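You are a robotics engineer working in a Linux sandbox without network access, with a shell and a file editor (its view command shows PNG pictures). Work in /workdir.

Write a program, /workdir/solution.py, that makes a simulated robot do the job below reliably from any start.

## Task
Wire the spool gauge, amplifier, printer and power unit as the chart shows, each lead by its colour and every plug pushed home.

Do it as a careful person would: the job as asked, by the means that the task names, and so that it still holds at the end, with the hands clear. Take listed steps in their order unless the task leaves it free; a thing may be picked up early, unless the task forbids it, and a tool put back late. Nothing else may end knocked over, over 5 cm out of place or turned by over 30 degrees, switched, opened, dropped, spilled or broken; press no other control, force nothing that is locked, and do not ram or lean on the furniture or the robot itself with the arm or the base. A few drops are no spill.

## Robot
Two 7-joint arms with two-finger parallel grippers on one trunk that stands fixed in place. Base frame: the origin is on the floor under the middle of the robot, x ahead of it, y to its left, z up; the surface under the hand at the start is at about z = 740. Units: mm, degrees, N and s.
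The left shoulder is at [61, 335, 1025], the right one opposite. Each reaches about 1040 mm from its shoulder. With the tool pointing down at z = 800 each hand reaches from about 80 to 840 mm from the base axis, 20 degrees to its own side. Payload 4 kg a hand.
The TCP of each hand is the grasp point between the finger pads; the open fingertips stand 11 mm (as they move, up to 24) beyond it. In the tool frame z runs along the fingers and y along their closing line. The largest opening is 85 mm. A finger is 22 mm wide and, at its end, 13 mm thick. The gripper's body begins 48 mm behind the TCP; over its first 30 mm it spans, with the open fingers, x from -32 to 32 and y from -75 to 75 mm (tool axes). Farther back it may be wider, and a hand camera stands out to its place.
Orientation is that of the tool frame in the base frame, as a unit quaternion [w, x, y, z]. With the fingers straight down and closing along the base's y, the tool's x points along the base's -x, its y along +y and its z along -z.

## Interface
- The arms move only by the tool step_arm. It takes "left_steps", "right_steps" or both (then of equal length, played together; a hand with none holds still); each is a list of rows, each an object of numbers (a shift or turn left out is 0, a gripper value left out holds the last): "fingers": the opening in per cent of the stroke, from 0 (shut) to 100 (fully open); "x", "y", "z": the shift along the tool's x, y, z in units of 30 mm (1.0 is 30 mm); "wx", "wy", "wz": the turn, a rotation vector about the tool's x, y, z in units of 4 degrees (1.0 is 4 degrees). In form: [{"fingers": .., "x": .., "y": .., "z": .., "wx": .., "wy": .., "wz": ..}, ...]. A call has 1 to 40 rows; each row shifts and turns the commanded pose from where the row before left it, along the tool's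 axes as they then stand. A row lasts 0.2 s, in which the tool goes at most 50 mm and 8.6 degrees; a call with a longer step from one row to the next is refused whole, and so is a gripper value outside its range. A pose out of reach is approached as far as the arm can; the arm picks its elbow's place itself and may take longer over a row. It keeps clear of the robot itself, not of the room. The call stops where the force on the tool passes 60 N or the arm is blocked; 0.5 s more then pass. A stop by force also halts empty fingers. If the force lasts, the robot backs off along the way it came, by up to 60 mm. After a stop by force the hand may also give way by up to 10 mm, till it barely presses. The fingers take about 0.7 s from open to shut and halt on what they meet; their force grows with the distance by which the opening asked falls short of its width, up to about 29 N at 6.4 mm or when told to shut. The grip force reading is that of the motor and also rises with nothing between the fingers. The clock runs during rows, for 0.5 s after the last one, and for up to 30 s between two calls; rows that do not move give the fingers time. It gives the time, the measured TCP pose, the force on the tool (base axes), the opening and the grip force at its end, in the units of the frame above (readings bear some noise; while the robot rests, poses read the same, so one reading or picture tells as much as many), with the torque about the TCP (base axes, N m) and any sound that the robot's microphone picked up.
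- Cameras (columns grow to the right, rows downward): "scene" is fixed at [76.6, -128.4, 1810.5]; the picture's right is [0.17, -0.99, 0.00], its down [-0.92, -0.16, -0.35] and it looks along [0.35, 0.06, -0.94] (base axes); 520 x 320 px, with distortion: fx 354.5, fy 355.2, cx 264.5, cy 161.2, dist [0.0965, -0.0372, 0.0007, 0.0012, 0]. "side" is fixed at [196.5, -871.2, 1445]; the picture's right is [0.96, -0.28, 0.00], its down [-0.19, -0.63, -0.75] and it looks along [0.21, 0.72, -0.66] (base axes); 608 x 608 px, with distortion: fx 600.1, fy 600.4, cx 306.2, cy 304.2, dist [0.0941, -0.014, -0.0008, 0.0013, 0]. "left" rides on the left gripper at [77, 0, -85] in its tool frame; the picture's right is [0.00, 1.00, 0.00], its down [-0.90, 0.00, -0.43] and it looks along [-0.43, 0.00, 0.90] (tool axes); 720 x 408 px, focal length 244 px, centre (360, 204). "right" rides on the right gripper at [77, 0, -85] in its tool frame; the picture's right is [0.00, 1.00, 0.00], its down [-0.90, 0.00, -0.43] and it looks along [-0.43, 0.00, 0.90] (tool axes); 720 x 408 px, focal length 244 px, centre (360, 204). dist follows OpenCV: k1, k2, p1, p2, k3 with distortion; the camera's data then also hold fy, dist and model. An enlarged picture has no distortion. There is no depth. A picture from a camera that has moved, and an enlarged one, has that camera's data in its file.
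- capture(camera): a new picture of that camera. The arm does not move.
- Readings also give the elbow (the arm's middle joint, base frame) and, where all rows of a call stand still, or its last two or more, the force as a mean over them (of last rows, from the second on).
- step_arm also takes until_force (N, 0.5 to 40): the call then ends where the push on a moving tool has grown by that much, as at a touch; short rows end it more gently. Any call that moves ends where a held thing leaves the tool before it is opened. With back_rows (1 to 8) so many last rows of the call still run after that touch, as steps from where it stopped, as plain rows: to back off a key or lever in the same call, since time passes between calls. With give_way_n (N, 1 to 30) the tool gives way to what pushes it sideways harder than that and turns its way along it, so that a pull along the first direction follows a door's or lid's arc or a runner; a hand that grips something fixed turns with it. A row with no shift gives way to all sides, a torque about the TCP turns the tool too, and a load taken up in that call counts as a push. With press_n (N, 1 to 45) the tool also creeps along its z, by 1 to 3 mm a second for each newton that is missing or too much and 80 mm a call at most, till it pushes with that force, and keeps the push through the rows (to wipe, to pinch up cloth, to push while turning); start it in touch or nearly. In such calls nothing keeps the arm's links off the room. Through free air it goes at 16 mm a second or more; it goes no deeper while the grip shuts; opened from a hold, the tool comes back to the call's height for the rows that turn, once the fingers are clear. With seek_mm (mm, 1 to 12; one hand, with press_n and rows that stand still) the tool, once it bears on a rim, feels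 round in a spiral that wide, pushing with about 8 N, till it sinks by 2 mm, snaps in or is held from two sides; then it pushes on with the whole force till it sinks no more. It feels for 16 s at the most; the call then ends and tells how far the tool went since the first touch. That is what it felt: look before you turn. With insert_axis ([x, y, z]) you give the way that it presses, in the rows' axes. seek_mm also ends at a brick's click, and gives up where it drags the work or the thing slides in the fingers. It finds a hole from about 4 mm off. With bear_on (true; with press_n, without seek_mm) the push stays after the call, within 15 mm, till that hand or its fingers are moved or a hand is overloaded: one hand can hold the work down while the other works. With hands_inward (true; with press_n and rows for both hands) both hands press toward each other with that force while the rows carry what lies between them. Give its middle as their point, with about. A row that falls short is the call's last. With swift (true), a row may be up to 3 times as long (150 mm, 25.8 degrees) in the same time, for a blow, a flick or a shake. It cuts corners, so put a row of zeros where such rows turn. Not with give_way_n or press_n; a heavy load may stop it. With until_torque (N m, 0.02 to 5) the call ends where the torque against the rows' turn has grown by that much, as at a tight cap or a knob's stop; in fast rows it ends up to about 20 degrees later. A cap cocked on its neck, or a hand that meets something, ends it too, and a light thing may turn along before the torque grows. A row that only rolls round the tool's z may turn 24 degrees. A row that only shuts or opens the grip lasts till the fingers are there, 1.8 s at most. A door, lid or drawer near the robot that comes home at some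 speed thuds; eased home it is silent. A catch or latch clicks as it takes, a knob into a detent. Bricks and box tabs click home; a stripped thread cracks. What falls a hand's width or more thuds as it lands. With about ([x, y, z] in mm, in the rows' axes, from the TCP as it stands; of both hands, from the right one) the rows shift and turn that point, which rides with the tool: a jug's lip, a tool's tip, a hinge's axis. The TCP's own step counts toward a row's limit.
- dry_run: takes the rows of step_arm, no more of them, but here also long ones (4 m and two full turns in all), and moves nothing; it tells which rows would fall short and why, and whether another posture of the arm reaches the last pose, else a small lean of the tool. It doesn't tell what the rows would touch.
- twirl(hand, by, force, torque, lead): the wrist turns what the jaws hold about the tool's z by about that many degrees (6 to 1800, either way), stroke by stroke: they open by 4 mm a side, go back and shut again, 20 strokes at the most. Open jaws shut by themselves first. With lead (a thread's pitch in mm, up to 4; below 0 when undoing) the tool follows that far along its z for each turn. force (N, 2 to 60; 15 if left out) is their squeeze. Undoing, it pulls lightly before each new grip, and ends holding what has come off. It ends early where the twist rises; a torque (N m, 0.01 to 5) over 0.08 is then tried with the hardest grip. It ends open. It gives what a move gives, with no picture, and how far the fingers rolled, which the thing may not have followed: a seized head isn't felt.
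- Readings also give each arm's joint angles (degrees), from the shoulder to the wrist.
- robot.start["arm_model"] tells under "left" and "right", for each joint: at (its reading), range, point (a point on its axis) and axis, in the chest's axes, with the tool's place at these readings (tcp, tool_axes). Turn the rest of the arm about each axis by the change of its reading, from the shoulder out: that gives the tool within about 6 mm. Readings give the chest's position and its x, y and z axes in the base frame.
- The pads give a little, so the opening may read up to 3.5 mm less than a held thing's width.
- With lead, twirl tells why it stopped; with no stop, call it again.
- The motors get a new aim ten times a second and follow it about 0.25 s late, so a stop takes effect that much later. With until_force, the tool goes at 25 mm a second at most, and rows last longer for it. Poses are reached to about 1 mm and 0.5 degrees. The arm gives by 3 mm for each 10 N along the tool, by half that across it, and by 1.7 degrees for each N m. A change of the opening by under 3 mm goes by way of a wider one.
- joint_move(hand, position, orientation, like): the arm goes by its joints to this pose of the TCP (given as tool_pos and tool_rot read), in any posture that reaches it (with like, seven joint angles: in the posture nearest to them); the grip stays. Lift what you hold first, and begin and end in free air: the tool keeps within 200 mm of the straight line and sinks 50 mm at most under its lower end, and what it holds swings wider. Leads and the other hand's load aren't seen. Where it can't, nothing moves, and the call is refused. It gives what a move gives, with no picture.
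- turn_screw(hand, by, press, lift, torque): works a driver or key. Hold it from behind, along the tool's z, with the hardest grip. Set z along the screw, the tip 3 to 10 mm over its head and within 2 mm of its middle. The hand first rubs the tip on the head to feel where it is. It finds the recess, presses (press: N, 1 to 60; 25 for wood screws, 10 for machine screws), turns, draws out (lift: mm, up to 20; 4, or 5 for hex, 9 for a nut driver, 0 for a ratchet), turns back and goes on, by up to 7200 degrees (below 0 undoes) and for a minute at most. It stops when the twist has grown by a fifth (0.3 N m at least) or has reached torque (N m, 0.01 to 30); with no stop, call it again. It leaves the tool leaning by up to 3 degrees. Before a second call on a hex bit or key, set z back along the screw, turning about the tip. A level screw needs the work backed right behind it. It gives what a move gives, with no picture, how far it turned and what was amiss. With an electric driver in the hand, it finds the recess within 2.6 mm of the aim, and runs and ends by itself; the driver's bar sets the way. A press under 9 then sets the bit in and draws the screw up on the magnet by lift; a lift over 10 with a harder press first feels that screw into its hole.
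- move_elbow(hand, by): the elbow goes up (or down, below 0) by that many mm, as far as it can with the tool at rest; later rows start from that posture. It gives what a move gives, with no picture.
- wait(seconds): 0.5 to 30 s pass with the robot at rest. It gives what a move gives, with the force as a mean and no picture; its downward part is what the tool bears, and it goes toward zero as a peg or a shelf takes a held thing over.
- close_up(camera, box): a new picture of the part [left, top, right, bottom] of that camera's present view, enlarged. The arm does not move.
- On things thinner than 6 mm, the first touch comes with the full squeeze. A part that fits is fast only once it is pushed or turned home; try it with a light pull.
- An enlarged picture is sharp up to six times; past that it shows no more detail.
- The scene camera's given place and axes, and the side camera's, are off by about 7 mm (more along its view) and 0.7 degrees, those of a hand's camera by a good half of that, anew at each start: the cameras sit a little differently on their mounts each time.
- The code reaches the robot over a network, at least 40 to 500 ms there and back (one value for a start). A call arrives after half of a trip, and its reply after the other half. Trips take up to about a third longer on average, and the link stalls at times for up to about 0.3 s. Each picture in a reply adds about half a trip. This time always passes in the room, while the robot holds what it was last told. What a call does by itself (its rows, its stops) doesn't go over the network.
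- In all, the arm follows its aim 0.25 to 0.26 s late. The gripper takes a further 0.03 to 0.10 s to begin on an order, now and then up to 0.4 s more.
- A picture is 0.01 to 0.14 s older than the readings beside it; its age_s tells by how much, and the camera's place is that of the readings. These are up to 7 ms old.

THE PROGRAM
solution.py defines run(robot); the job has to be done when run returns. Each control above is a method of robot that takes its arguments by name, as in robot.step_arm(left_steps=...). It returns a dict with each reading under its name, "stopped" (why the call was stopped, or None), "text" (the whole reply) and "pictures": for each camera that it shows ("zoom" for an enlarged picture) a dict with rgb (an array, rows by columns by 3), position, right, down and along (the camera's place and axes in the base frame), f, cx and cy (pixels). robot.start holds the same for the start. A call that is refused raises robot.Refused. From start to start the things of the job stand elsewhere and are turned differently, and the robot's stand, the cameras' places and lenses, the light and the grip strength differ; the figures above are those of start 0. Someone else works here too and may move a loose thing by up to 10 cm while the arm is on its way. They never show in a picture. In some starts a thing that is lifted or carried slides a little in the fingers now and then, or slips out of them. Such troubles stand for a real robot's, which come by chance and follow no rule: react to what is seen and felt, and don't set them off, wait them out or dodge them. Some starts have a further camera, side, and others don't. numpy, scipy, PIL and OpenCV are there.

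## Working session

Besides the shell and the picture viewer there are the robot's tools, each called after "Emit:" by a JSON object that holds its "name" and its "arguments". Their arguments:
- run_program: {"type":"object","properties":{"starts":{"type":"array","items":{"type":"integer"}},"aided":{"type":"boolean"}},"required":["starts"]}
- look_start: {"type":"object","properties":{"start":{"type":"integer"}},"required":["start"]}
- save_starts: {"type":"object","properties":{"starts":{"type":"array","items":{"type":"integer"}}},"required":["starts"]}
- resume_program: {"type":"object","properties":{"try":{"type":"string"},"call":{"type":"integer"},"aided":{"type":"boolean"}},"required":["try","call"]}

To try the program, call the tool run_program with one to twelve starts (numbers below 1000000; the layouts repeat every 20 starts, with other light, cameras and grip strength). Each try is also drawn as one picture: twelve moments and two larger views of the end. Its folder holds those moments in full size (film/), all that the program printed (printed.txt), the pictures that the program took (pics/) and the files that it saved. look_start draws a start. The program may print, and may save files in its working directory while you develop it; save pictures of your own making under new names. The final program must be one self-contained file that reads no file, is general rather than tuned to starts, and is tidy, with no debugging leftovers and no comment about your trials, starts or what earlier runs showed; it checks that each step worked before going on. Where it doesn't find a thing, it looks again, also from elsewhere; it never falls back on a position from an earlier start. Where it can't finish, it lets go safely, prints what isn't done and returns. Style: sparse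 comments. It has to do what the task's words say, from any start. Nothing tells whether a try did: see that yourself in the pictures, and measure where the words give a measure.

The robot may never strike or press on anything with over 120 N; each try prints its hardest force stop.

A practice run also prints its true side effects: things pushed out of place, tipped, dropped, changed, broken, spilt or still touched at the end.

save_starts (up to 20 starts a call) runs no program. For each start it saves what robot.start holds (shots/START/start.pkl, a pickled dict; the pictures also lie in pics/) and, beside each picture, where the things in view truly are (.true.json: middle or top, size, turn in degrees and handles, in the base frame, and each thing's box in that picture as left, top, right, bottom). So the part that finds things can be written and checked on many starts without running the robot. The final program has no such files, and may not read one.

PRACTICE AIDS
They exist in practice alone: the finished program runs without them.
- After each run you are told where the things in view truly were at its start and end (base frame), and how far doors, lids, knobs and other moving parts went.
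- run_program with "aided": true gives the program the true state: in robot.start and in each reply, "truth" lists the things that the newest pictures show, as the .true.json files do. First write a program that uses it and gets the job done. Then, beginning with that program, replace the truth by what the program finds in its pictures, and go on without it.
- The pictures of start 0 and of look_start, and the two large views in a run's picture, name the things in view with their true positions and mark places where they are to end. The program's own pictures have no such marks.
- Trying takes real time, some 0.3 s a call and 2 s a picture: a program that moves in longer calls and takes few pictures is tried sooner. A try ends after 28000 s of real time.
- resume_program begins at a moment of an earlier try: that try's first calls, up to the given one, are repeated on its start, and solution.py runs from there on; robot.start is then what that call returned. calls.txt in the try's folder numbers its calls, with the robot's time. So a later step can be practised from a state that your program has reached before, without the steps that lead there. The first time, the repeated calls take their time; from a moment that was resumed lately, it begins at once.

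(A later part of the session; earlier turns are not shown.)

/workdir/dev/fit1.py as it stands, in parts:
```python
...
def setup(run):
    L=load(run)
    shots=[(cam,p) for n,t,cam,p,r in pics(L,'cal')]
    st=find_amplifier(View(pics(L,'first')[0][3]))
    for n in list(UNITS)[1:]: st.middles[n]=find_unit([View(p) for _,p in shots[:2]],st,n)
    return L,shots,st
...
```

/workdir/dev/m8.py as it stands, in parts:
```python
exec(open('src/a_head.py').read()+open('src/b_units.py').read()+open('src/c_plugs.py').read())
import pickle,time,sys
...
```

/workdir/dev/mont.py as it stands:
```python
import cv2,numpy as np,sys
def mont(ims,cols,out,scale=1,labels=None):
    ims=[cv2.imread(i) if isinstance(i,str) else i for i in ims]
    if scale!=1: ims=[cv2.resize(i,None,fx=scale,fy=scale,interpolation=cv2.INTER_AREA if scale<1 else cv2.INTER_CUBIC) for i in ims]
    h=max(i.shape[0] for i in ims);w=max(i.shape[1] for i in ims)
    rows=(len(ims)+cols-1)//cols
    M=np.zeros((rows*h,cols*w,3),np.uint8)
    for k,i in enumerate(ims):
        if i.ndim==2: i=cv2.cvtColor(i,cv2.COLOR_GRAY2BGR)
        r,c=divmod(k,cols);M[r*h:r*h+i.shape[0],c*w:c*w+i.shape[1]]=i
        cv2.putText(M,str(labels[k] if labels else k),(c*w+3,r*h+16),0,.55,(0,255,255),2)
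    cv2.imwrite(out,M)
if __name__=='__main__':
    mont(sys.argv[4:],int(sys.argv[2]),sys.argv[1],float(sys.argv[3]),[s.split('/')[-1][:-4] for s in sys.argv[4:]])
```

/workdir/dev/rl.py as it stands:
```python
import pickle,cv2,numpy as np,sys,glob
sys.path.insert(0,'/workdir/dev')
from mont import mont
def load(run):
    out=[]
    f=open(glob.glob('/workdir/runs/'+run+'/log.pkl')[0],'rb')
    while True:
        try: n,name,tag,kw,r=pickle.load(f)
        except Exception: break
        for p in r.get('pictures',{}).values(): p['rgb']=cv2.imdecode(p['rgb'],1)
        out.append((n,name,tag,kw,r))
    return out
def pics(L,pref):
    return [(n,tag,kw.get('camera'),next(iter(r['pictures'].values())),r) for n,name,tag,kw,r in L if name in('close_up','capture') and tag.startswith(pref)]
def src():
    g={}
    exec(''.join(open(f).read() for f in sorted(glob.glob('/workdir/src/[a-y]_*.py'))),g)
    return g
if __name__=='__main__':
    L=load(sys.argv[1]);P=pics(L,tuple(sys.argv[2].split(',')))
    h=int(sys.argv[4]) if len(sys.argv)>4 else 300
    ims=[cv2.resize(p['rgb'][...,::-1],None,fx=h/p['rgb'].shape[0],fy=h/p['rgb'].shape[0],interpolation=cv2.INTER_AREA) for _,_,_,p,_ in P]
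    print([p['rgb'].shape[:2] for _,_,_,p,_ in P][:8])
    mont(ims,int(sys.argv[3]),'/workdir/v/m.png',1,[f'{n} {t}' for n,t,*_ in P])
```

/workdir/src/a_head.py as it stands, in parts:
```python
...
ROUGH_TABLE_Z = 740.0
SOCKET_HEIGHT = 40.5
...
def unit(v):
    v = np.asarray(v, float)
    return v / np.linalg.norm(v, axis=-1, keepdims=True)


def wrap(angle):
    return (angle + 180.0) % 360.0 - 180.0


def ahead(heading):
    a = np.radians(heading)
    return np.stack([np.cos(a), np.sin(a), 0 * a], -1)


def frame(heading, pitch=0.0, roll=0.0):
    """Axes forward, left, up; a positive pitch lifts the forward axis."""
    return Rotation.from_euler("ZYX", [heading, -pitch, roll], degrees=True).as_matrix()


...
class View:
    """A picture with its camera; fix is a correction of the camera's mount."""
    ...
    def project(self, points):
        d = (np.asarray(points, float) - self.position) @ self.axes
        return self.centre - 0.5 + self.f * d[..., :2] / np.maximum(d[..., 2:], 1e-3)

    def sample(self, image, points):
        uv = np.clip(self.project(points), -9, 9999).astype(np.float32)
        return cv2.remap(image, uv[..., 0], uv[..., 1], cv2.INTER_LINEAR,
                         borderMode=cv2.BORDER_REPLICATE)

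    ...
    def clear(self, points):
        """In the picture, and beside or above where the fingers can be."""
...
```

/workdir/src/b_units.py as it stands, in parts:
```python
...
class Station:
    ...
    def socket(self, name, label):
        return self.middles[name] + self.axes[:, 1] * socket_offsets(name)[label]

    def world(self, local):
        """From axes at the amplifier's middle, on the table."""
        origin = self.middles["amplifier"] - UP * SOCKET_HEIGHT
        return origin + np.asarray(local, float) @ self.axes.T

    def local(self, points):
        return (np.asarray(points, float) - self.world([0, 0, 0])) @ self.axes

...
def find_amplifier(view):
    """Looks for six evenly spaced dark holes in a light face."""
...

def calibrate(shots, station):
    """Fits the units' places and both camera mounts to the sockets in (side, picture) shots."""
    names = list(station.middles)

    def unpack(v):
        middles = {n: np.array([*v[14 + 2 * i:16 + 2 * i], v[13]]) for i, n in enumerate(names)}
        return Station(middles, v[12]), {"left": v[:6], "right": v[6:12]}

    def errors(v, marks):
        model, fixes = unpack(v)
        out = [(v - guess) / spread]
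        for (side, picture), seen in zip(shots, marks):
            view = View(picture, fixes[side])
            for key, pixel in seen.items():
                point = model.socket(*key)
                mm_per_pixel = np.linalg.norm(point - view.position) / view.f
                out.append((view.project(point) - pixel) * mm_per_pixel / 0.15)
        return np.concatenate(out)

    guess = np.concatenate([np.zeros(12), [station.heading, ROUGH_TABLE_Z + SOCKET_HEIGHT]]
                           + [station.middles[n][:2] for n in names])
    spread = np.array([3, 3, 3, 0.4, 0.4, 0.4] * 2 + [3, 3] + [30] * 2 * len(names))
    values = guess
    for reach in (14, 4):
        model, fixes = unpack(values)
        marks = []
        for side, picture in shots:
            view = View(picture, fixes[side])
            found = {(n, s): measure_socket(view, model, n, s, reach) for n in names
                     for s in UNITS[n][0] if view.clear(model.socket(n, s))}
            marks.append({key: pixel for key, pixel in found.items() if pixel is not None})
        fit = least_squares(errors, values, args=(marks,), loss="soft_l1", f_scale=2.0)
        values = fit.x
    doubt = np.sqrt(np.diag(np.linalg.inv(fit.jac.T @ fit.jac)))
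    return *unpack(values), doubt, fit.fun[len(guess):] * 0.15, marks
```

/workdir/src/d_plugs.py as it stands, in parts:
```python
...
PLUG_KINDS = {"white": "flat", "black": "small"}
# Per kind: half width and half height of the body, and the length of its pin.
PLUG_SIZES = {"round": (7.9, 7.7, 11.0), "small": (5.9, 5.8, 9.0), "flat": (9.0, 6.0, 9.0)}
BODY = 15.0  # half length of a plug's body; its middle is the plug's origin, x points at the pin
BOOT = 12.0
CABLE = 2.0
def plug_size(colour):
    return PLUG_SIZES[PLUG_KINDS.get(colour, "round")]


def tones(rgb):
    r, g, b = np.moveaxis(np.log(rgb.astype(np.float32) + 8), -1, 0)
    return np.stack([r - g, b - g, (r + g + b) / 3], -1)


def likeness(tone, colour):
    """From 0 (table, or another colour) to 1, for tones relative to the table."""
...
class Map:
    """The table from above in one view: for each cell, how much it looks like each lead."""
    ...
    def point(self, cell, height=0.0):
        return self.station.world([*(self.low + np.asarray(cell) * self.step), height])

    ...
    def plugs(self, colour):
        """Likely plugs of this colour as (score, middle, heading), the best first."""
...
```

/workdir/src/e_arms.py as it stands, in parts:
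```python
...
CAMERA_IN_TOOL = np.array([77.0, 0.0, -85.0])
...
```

```bash
cd /workdir && python3 - <<'EOF'
s=open('src/d_plugs.py').read()
s=s.replace('''# Per kind: half width and half height of the body, and the length of its pin.
PLUG_SIZES = {"round": (7.9, 7.7, 11.0), "small": (5.9, 5.8, 9.0), "flat": (9.0, 6.0, 9.0)}
''','''# Per kind: half width and half height of the body, and the length of its pin.
PLUG_SIZES = {"round": (7.6, 7.6, 11.0), "small": (6.6, 6.6, 9.0), "flat": (9.0, 6.0, 9.0)}
PIN_SECTIONS = {"round": (3.9, 3.9), "small": (2.6, 2.6), "flat": (5.9, 1.8)}
''')
s+='''

class Plug:
    """A plug's colour and place, and how well a picture bore them out."""

    def __init__(self, colour, middle, heading, pitch=0.0, score=0.0):
        self.colour, self.middle, self.score = colour, np.asarray(middle, float), score
        self.heading, self.pitch = heading, pitch
        self.half, self.height, self.pin = plug_size(colour)

    def at(self, local):
        return self.middle + np.asarray(local, float) @ frame(self.heading, self.pitch).T

    def parts(self):
        """Corners of the body, boot, pin and start of the cable, in the plug's axes."""
        kind = PLUG_KINDS.get(self.colour, "round")
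        circle = ahead(np.arange(0, 360, 15))[:, :2]
        section = np.sign(circle) * np.abs(circle) ** (0.2 if kind == "flat" else 1)
        size, pin = np.array([self.half, self.height]), PIN_SECTIONS[kind]
        edge = 1.3 if kind == "flat" else 0.5

        def part(ring, *cuts):
            return np.concatenate([np.insert(ring * r, 0, x, 1) for x, r in cuts])
        return [part(section, (-BODY, size - edge), (edge - BODY, size),
                     (BODY - edge, size), (BODY, size - edge)),
                part(circle, (-BODY - BOOT, 2.8), (-BODY, 4.3)),
                part(section, (BODY, pin), (BODY + self.pin - 1.2, pin)),
                part(circle, (-BODY - BOOT - 4, CABLE), (-BODY - BOOT, CABLE))]

    def outline(self, view, with_pin):
        """Points a millimetre apart on the silhouette, with their normals in the picture."""
        parts = self.parts()
        pixels = [view.project(self.at(p)).astype(np.float32) for p in parts]
        hulls = [cv2.convexHull(uv, returnPoints=False)[:, 0] for uv in pixels]
        mm = view.scale(self.middle)
        found = []
        for i in range(3 if with_pin else 2):
            ring = np.append(hulls[i], hulls[i][0])
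            knots = np.cumsum([0, *np.linalg.norm(np.diff(pixels[i][ring], axis=0), axis=1)])
            along = np.arange(0, knots[-1], mm)
            points = np.array([np.interp(along, knots, c) for c in parts[i][ring].T]).T
            uv = view.project(self.at(points))
            normals = unit(np.roll(uv, -1, 0) - np.roll(uv, 1, 0)) @ [[0, -1], [1, 0]]
            others = [pixels[k][hulls[k]] for k in range(4) if k != i]
            free = [all(cv2.pointPolygonTest(o, tuple(p), True) < -0.3 * mm for o in others)
                    for p in uv]
            found.append(np.hstack([points, normals])[free])
        return np.split(np.concatenate(found), [3], 1)


def fit_plug(view, table, guess, spread, with_pin=True):
    """Fits the silhouette; spread is the doubt along, across and up, in heading and in pitch."""
    mm = view.scale(guess.middle)
    tone = tones(view.rgb) - table
    image = np.dstack([tone * [2.5, 2.5, 1], likeness(tone, guess.colour)]).astype(np.float32)
    soft = cv2.GaussianBlur(image, (0, 0), 0.5 * mm), max(1, 0.7 * mm)
    sharp = cv2.GaussianBlur(image, (0, 0), max(0.7, 0.15 * mm)), max(1, 0.25 * mm)
    level = frame(guess.heading)
    forward = unit(view.project(guess.at([1, 0, 0])) - view.project(guess.middle))
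    spread = np.array(spread, float)
    random = np.random.default_rng(0)

    def changed(v):
        return Plug(guess.colour, guess.middle + level @ v[:3],
                    guess.heading + v[3], guess.pitch + v[4])

    def scores(changes, outline, image, reach):
        points, normals = outline
        turns = Rotation.from_euler("ZY", (changes[:, 3:] + [guess.heading, guess.pitch]) * [1, -1],
                                    degrees=True).inv().as_matrix()
        uv = view.project(guess.middle + (changes[:, :3] @ level.T)[:, None] + points @ turns)
        inner, outer = (cv2.remap(image, (uv + side * reach * normals).astype(np.float32), None,
                                  cv2.INTER_LINEAR, borderMode=cv2.BORDER_REPLICATE)
                        for side in (-1, 1))
        step = inner - outer
        edge = np.linalg.norm(step[..., :3], axis=-1)
        evidence = edge / (edge + 0.15) + 0.5 * step[..., 3] * (points[:, 0] <= BODY)
        weights = 1 + 2 * np.abs(normals @ forward)
        return evidence @ weights / weights.sum() - 0.005 * ((changes / spread) ** 2).sum(1)

    changes = random.normal(size=(3000, 5)) * spread
    seeds = []
    for v in changes[np.argsort(-scores(changes, guess.outline(view, with_pin), *soft))[:150]]:
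        if all(np.linalg.norm((v - w) / [1, 1, 1, 3, 3]) > 2.5 for w in seeds):
            seeds.append(v)
    fits = []
    for v in seeds[:3]:
        cover = np.diag(np.minimum(spread, [1.5, 1, 1.5, 3, 4]) ** 2)
        outline = changed(v).outline(view, with_pin)
        for stage in [soft] * 3 + [sharp] * 6:
            changes = random.multivariate_normal(v, cover, 200)
            best = changes[np.argsort(-scores(changes, outline, *stage))[:25]]
            cover = 0.8 * (best - v).T @ (best - v) / len(best) + 0.2 * cover
            v = best.mean(0)
        fits.append(changed(v))
        fits[-1].score = scores(v[None], outline, *sharp)[0]
    return max(fits, key=lambda plug: plug.score)
'''
open('src/d_plugs.py','w').write(s)
s=open('src/a_head.py').read()
s=s.replace('''    def sample(self''','''    def scale(self, point):
        """Pixels to the millimetre at that point."""
        return self.f / ((point - self.position) @ self.axes[:, 2])

    def sample(self''')
open('src/a_head.py','w').write(s)
s=open('src/b_units.py').read()
s=s.replace('''def calibrate(shots, station):''','''def calibrate(shots, station, table_z):''')
s=s.replace('''[station.heading, ROUGH_TABLE_Z + SOCKET_HEIGHT]]''','''[station.heading, table_z + SOCKET_HEIGHT]]''')
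s=s.replace('''* 2 + [3, 3] + [30]''','''* 2 + [3, 0.2] + [30]''')
s=s.replace('''        out = [(v - guess) / spread]
''','''        out = [(v - guess) / spread, model.local(list(model.middles.values()))[:, 0] / 1.0]
''')
s=s.replace("fit.fun[len(guess):]","fit.fun[len(guess)+4:]")
open('src/b_units.py','w').write(s)
EOF
cd dev && cat > fit3.py <<'EOF'
from rl import *
G=src();globals().update(G)
import time
from fit1 import setup
def tool_from(p):
    ax=np.array([p[k] for k in('right','down','along')]).T
    M=np.array([[0,1,0],unit([-.9,0,-.43]),unit([-.43,0,.9])]).T
    R=ax@M.T
    return np.array(p['position'])-R@CAMERA_IN_TOOL,R
def draw(v,pl,pin=True,H=230,W=130):
    k=4.2/v.scale(pl.middle)
    im=cv2.resize(np.clip(255*(v.rgb[...,::-1]/255.)**.7,0,255).astype(np.uint8),None,fx=k,fy=k)
    for q in (v.project(pl.at(pl.outline(v,pin)[0]))+.5)*k-.5: cv2.circle(im,tuple(np.round(q*16).astype(int)),10,(255,0,255),-1,cv2.LINE_AA,4)
    c=(v.project(pl.middle)*k).astype(int)+300;im=cv2.copyMakeBorder(im,300,300,300,300,0)
    return im[c[1]-H*55//100:c[1]+H*45//100,c[0]-W//2:c[0]+W//2]
if __name__=='__main__':
  ims=[];lab=[];TAG=sys.argv[2]
  jobs=[('gauge','A'),('printer','DATA'),('power unit','12 V'),('amplifier','3'),('amplifier','DATA'),('amplifier','12 V'),('gauge','D'),('amplifier','4')]
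  for run in sys.argv[1].split(','):
    L,shots,st=setup(run);st,fixes,d,r,mk=calibrate(shots,st,740.)
    print(run,np.array(list(st.middles.values()))[:,:2].round(1).tolist(),round(st.heading,2),np.std(r).round(2))
    st.outline=(-341,-605,605);table={}
    for n,t,cam,p,r in pics(L,'survey')[:2]:
        v=View(p,fixes[cam]);g=st.world([[[x,y,0] for x in range(-300,-20,10) for y in range(-500,500,10)]]);table[cam]=np.median(v.sample(tones(v.rgb),g)[v.clear(g)],0)
    for n,tag,side,p,r in pics(L,TAG):
        c=tag.split()[1];v=View(p,fixes[side]);tcp,R=tool_from(p);h=np.degrees(np.arctan2(-R[1,0],-R[0,0]));t0=time.time()
        if TAG=='hover':
            l=st.local(tcp-ahead(h)*15)[:2];m=Map(v,st,l-90,l+90,.5);f=m.plugs(c)
            if not f: continue
            sc,q,h2=f[0];g=Plug(c,q,h2);pl=fit_plug(v,table[side],g,[3,2,.7,4,2]);rev=fit_plug(v,table[side],Plug(c,q,h2+180),[4,2,.7,4,2]);extra=f'coarse {sc:.2f} rev {rev.score:.2f}'
        else:
            S=min((st.socket(*k) for k in jobs),key=lambda s:abs(s[1]-tcp[1]));g=Plug(c,S-st.axes[:,0]*BODY,st.heading)
            pl=fit_plug(v,table[side],g,[3,1,.3,1,1],False);extra=''
        tr=[t for t in r['truth'] if t['name']==c+' plug' and np.linalg.norm(t['centre']-pl.middle)<20]
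        print(n,tag.ljust(13),f'{pl.score:.2f}',np.round([*((pl.middle-g.middle)@frame(g.heading)),pl.heading-g.heading,pl.pitch],1),'err',(np.round((pl.middle-np.array(tr[0]['centre'])-ahead(pl.heading)*(.5 if c!='white' else 1.5))@frame(h),1),round(wrap(pl.heading-tr[0]['yaw']-90))) if tr else '',extra,f'{time.time()-t0:.1f}s')
        ims.append(draw(v,pl,TAG=='hover'));lab.append(f'{n}')
  mont(ims,16,'/workdir/v/m.png',1,lab)
EOF
python3 fit3.py 006_start0,006_start2,006_start11,006_start13 hover; cp ../v/m.png ../v/m1.png;python3 fit3.py 006_start0,006_start2,006_start11,006_start13 seated; python3 mont.py ../v/m.png 1 1 ../v/m1.png ../v/m.png
```

```text
006_start0 [[591.4, -104.6], [590.5, 175.9], [592.0, -337.9], [592.7, -464.3]] 0.18 0.28
25 hover red     1.03 [-2.  -1.7  0.6 -3.2  1.3] err (array([ 0. , -0.1,  1.2]), 0) coarse 1.02 rev 0.95 0.9s
82 hover white   0.73 [-1.3  1.8 -0.1  4.8  0.1] err (array([ 2.9, -1.5, -0.1]), 0) coarse 1.05 rev 0.59 1.0s
128 hover black   0.75 [-5.3  0.7  1.3  0.7  2. ] err  coarse 0.88 rev 0.63 0.9s
182 hover blue    0.86 [-4.5  2.   1.   2.1  1. ] err (array([-0.2, -0.8,  1.6]), 0) coarse 1.05 rev 0.80 0.8s
201 hover white   0.74 [-6.8 -0.   1.1  0.2  2.3] err (array([0.2, 1.2, 1.1]), 0) coarse 1.04 rev 0.57 0.6s
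220 hover black   0.86 [ 8.7 -1.7  1.2 -2.8  1.1] err  coarse 0.72 rev 0.71 0.8s
239 hover blue    1.05 [ 1.2 -1.   0.5  0.3  1.6] err (array([ 0.8, -0.8,  1.1]), 0) coarse 0.87 rev 0.97 0.6s
258 hover yellow  0.96 [-3.5  1.8  0.9  2.3  1.6] err (array([ 0.7, -1.3,  1.5]), -1) coarse 1.05 rev 0.93 0.6s
006_start2 [[591.1, -5.6], [589.4, 275.6], [592.1, -237.1], [593.0, -360.0]] 0.27 0.17
25 hover red     0.99 [-0.8  0.   0.5  0.3  1.5] err (array([0.7, 0.9, 1.1]), 0) coarse 1.05 rev 0.94 0.7s
82 hover white   0.80 [-3.2  0.6  0.9 -0.2  2.9] err (array([0.9, 1.2, 0.9]), 0) coarse 1.05 rev 0.63 0.7s
134 hover black   0.81 [ 2.3 -3.3  0.8 -3.9  2.3] err  coarse 0.95 rev 0.61 0.8s
180 hover blue    0.96 [-5.   0.7  1.   0.2  2.1] err (array([0.8, 0.6, 1.6]), 0) coarse 1.05 rev 0.89 0.8s
199 hover white   0.82 [-2.1 -0.6  0.5  0.8  1.6] err (array([ 0.1, -0.9,  0.5]), 0) coarse 1.05 rev 0.66 0.8s
224 hover blue    1.01 [-2.8 -1.4  0.3 -1.7  1. ] err (array([0.7, 0.5, 0.9]), 0) coarse 1.05 rev 0.95 0.8s
243 hover yellow  1.06 [-4.8 -0.2  0.4  0.5  1.5] err (array([0.9, 1.6, 1. ]), 0) coarse 1.05 rev 0.99 0.8s
006_start11 [[689.7, -155.2], [689.7, 126.1], [689.8, -385.6], [690.1, -506.2]] -0.01 0.19
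26 hover red     1.01 [-1.2 -1.8  0.7 -5.3  1.6] err (array([1.8, 0.5, 1.3]), 0) coarse 1.03 rev 0.95 1.2s
83 hover white   0.77 [ 0.2  2.2 -0.   4.9  1.7] err (array([ 1.5, -0.1, -0. ]), 0) coarse 1.05 rev 0.59 1.2s
140 hover black   0.91 [-4.7 -0.2  0.3  1.1  1.1] err  coarse 1.05 rev 0.70 1.0s
197 hover blue    1.01 [-4.7 -0.   0.7 -0.5  0.8] err (array([0.9, 0.8, 1.3]), 1) coarse 1.05 rev 0.90 1.0s
216 hover white   0.82 [-7.  -0.8 -0.3 -1.5 -0.2] err (array([-0.7,  1.6, -0.3]), 0) coarse 1.01 rev 0.59 1.1s
235 hover black   0.55 [ 7.7 -0.8  0.1  0.4  0.8] err  coarse 0.77 rev 0.49 1.1s
254 hover blue    1.04 [ 0.2 -0.8  0.6  0.9  1.7] err (array([ 1.3, -0.1,  1.2]), 0) coarse 0.93 rev 0.95 0.7s
273 hover yellow  1.04 [-3.6  0.7  0.6  0.7  1.3] err (array([1.4, 0.6, 1.2]), 1) coarse 1.05 rev 0.95 0.7s
006_start13 [[639.0, -104.2], [639.7, 174.4], [638.6, -333.7], [638.4, -453.2]] -0.09 0.15
25 hover red     1.01 [-3.7  1.8  0.3 -0.4  0.8] err (array([-0.1,  0.1,  0.9]), 0) coarse 1.02 rev 0.93 1.0s
82 hover white   0.90 [-1.6  2.  -0.   2.6  2.6] err (array([-0.7, -1.1, -0. ]), 0) coarse 1.05 rev 0.64 1.1s
139 hover black   0.93 [-4.7 -0.   0.5 -1.   2.2] err  coarse 1.04 rev 0.73 1.1s
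196 hover blue    1.05 [-2.9  1.8  0.6  1.7  1.7] err (array([-1.9, -1.3,  1.2]), 0) coarse 1.05 rev 0.93 0.7s
215 hover white   0.87 [-3.7 -0.2 -0.3  1.9 -0.5] err (array([ 1.1,  0.4, -0.3]), 0) coarse 1.03 rev 0.63 0.7s
238 hover blue    1.02 [ 2.   1.1  0.1 -1.   1. ] err (array([-0.2,  0.1,  0.7]), 0) coarse 0.86 rev 0.95 0.8s
257 hover yellow  1.08 [-4.8  0.2  0.4  0.5  1.2] err (array([-1.5, -1.5,  1. ]), 0) coarse 1.05 rev 0.99 1.1s
006_start0 [[591.4, -104.6], [590.5, 175.9], [592.0, -337.9], [592.7, -464.3]] 0.18 0.28
76 seated red    1.24 [0.8 0.4 0.3 0.2 1.1] err (array([1.5, 1.2, 0.8]), 0)  0.2s
122 seated white  0.79 [-1.4  2.7 -0.  -0.4  0. ] err (array([ 1.1, -0.3,  0.5]), 0)  0.3s
176 seated black  0.26 [-0.4 -1.1 -0.  -0.2  0.4] err   0.3s
195 seated blue   1.06 [-4.6 -0.7  0.1 -0.6  0.3] err (array([-0.8, -0.3,  1.6]), 0)  0.2s
214 seated white  0.67 [-9.  -2.6  0.3  4.   0.8] err (array([-0.9, -0.3,  4.7]), -1)  0.3s
233 seated black  0.18 [-1.8  1.8 -0.1 -0.   0.3] err   0.3s
252 seated blue   1.10 [0.  0.3 0.1 0.6 0.3] err (array([1.2, 1.1, 0.6]), 1)  0.2s
271 seated yellow 1.11 [-4.5 -0.6  0.2 -0.2  1. ] err (array([-0.5, -0.3,  1.7]), 1)  0.2s
006_start2 [[591.1, -5.6], [589.4, 275.6], [592.1, -237.1], [593.0, -360.0]] 0.27 0.17
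76 seated red    1.21 [-0.9  0.5  0.3  0.6  1.2] err (array([-0.3,  1. ,  0.8]), 1)  0.2s
128 seated white  0.94 [-3.4  1.   0.   0.1 -0.2] err (array([ 1.2, -1.2, -0.5]), 0)  0.3s
174 seated black  0.84 [-2.8  3.9  0.1  0.4 -0.3] err   0.3s
193 seated blue   1.17 [-4.1 -0.   0.2 -0.2  1.2] err (array([ 1.4, -0.7,  0.7]), 0)  0.2s
212 seated white  0.97 [-0.9 -0.3  0.1 -0.  -0.5] err (array([ 2. , -1. ,  0.6]), 0)  0.2s
237 seated blue   1.07 [-2.5  0.5  0.1  0.4  0.6] err (array([-0.2,  1. ,  0.6]), 1)  0.2s
256 seated yellow 1.21 [-4.6 -0.1  0.3  0.   1. ] err (array([ 1. , -0.8,  0.7]), 0)  0.2s
006_start11 [[689.7, -155.2], [689.7, 126.1], [689.8, -385.6], [690.1, -506.2]] -0.01 0.19
77 seated red    1.22 [-2.3  0.4  0.3  0.3  0.9] err (array([ 0.9,  1.5, -0.2]), -1)  0.2s
134 seated white  0.84 [-2.3  0.4 -0.   0.4 -0.3] err (array([ 0. , -0.3, -0.5]), 0)  0.3s
191 seated black  0.90 [-5.7  0.5  0.1  1.2  0.7] err   0.3s
210 seated blue   1.17 [-4.2  0.3  0.   0.2  0.4] err (array([0. , 0.1, 0.5]), 0)  0.2s
229 seated white  0.84 [-5.5  0.2 -0.  -0.3 -0. ] err (array([-0.3, -0. ,  0.5]), 0)  0.3s
248 seated black  0.27 [-0.5  3.  -0.1  0.2 -0.2] err   0.3s
267 seated blue   1.08 [-0.   0.4  0.1  0.4  0.3] err (array([ 0.2,  1.5, -0.4]), -1)  0.2s
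286 seated yellow 1.24 [-3.8  0.1  0.1  0.1  0.8] err (array([ 0.4, -0.1,  1.6]), 1)  0.2s
006_start13 [[639.0, -104.2], [639.7, 174.4], [638.6, -333.7], [638.4, -453.2]] -0.09 0.15
76 seated red    1.25 [-2.   0.3  0.2  0.4  1.1] err (array([ 0.3, -0.3,  0.7]), 0)  0.2s
133 seated white  0.82 [ 0.6 -0.5 -0.  -0.3 -0.6] err (array([-0.3,  0.8, -0.5]), 0)  0.2s
190 seated black  0.94 [-0.  -0.9  0.2  0.   0.6] err   0.2s
209 seated blue   1.23 [-1.1  0.6  0.1  0.   0.7] err (array([-0.6,  1.4, -0.4]), 1)  0.2s
228 seated white  0.26 [-1.5  0.8 -0.  -0.6  0.2] err   0.2s
251 seated blue   1.10 [0.8 0.5 0.  0.7 0.1] err (array([ 0.9, -0. , -0.5]), 0)  0.2s
270 seated yellow 1.26 [-4.2  0.7  0.1 -0.3  0.5] err (array([-0.7,  0.5,  0.6]), 1)  0.2s
```

View /workdir/v/m.png

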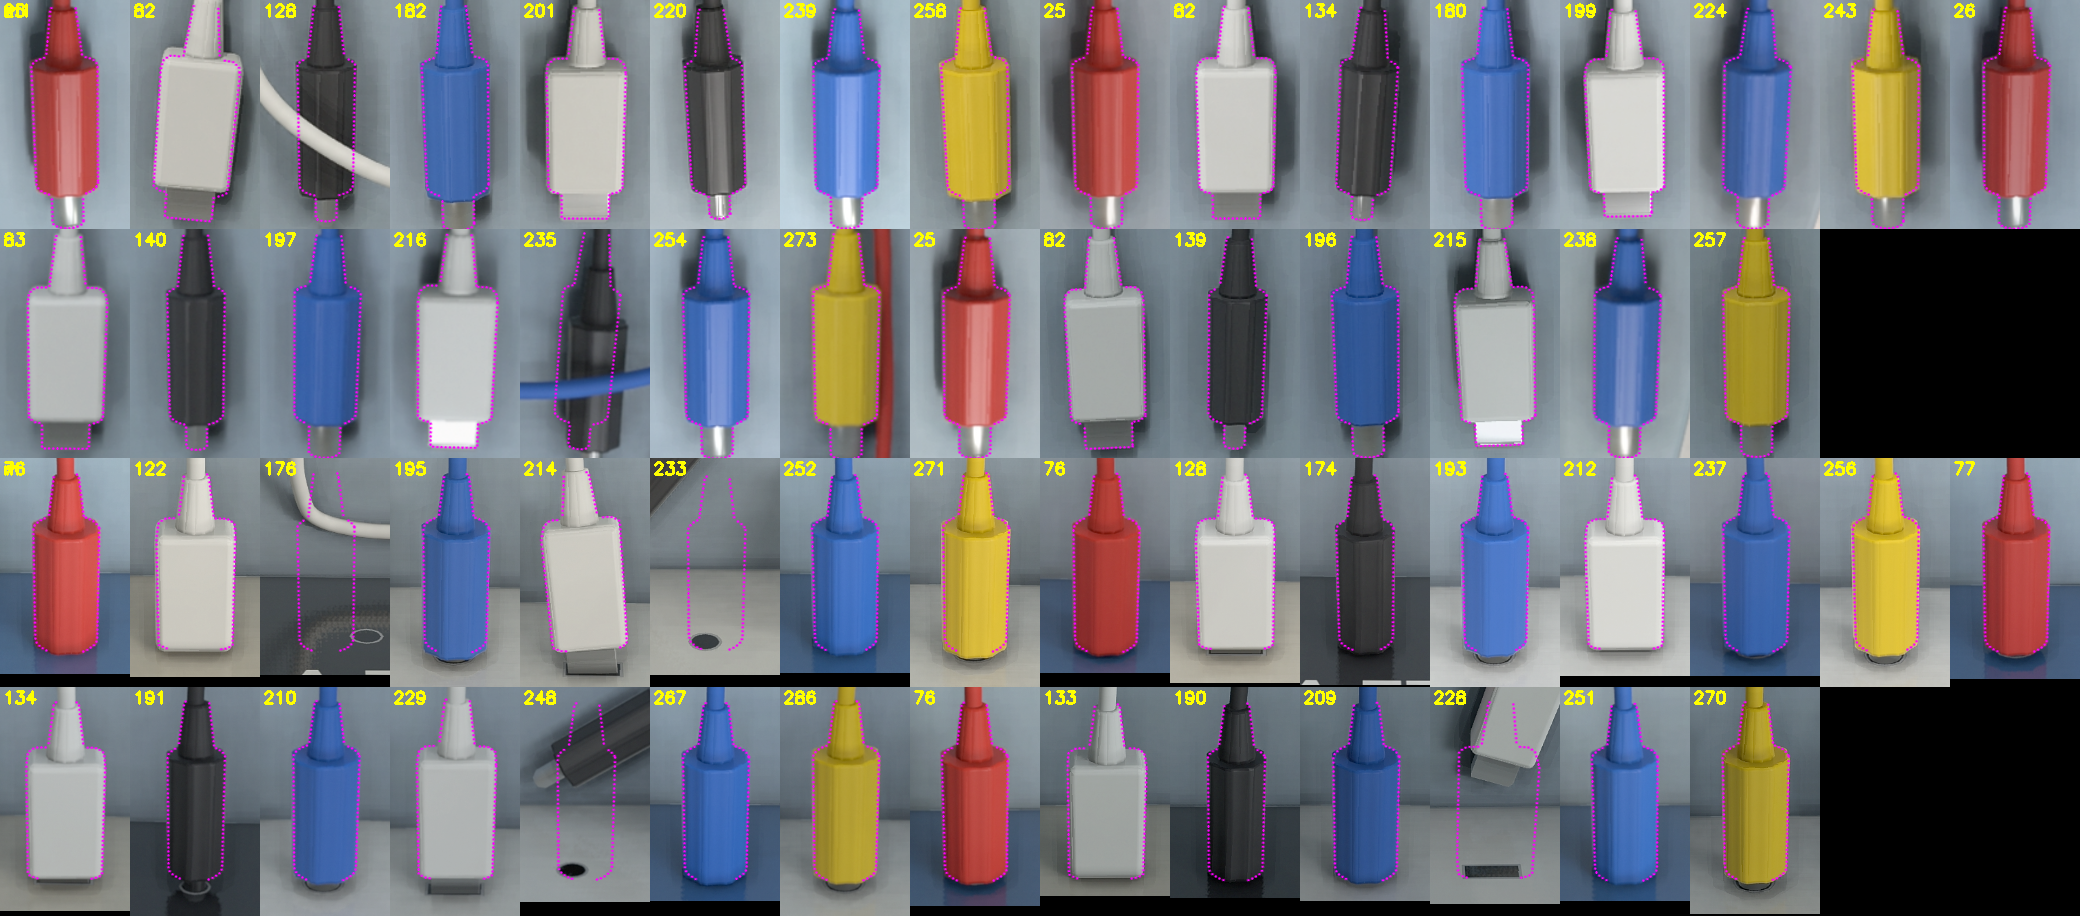

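```bash
cd /workdir/dev && cat > near.py <<'EOF'
from rl import *
G=src();globals().update(G)
import json
for s in range(20):
    S=pickle.load(open(f'/workdir/shots/{s}/start.pkl','rb'))
    T=json.load(open(sorted(glob.glob(f'/workdir/shots/{s}/pics/*scene*.true.json'))[0]))
    T=T if isinstance(T,list) else T.get('things',T)
    st=None
    for cam in('right','left'):
        st=st or find_amplifier(View(S['pictures'][cam]))
    if st is None: print(s,'no amp');continue
    m=st.middles['amplifier'];fx=round((m[0]-40)/50)*50+40;out=[]
    for t in T:
        if t['name'].endswith('lead'):
            c=np.array(t['corners']);e=c[[c[:,1].argmin(),c[:,1].argmax()]]
            if fx-e[:,0].max()<66 or fx-e[:,0].min()>300: out.append(f"{t['name'][:-5]} ({fx-e[0,0]:.0f},{e[0,1]-m[1]:.0f}) ({fx-e[1,0]:.0f},{e[1,1]-m[1]:.0f})")
    print(s,fx,round(m[1]),' | '.join(out))
EOF
python3 near.py
```

```text
0 590 -112 blue (287,-356) (308,143) | white (136,-407) (60,5)
1 590 -108 red (71,-158) (40,342) | green (35,-38) (140,446) | black (48,-430) (39,-10)
2 590 -6 blue (266,-340) (311,158) | black (152,-311) (52,98)
3 640 -156 red (75,-228) (34,271) | green (61,-60) (167,428)
4 590 -4 green (49,-92) (17,406)
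5 590 -108 red (94,-49) (7,443) | green (33,-46) (127,445) | black (40,-225) (130,186)
6 540 -92 
7 540 -152 red (47,-258) (51,242)
8 590 -4 green (112,-249) (46,246) | blue (313,-286) (290,213) | black (44,-291) (130,120)
9 590 -4 red (79,-261) (42,238) | blue (260,-274) (303,224) | black (54,-347) (65,62)
10 590 -158 black (116,-235) (41,178)
11 690 -146 red (61,-276) (59,224)
12 690 -52 red (56,-85) (39,414) | blue (291,-394) (305,106)
13 640 -100 red (61,-74) (57,426) | yellow (264,-201) (311,297) | blue (300,-367) (315,132)
14 640 -202 red (30,-60) (120,427) | blue (221,-445) (301,48) | black (167,-366) (54,38)
15 590 -104 
16 590 -206 red (53,-67) (12,431) | black (27,-304) (27,117)
17 590 -212 yellow (266,-175) (302,324) | white (117,-244) (62,170) | black (67,-408) (59,12)
18 640 -56 red (65,-124) (37,375) | blue (288,-400) (307,99) | white (63,-262) (135,146)
19 690 -4 green (61,-21) (154,466)
```

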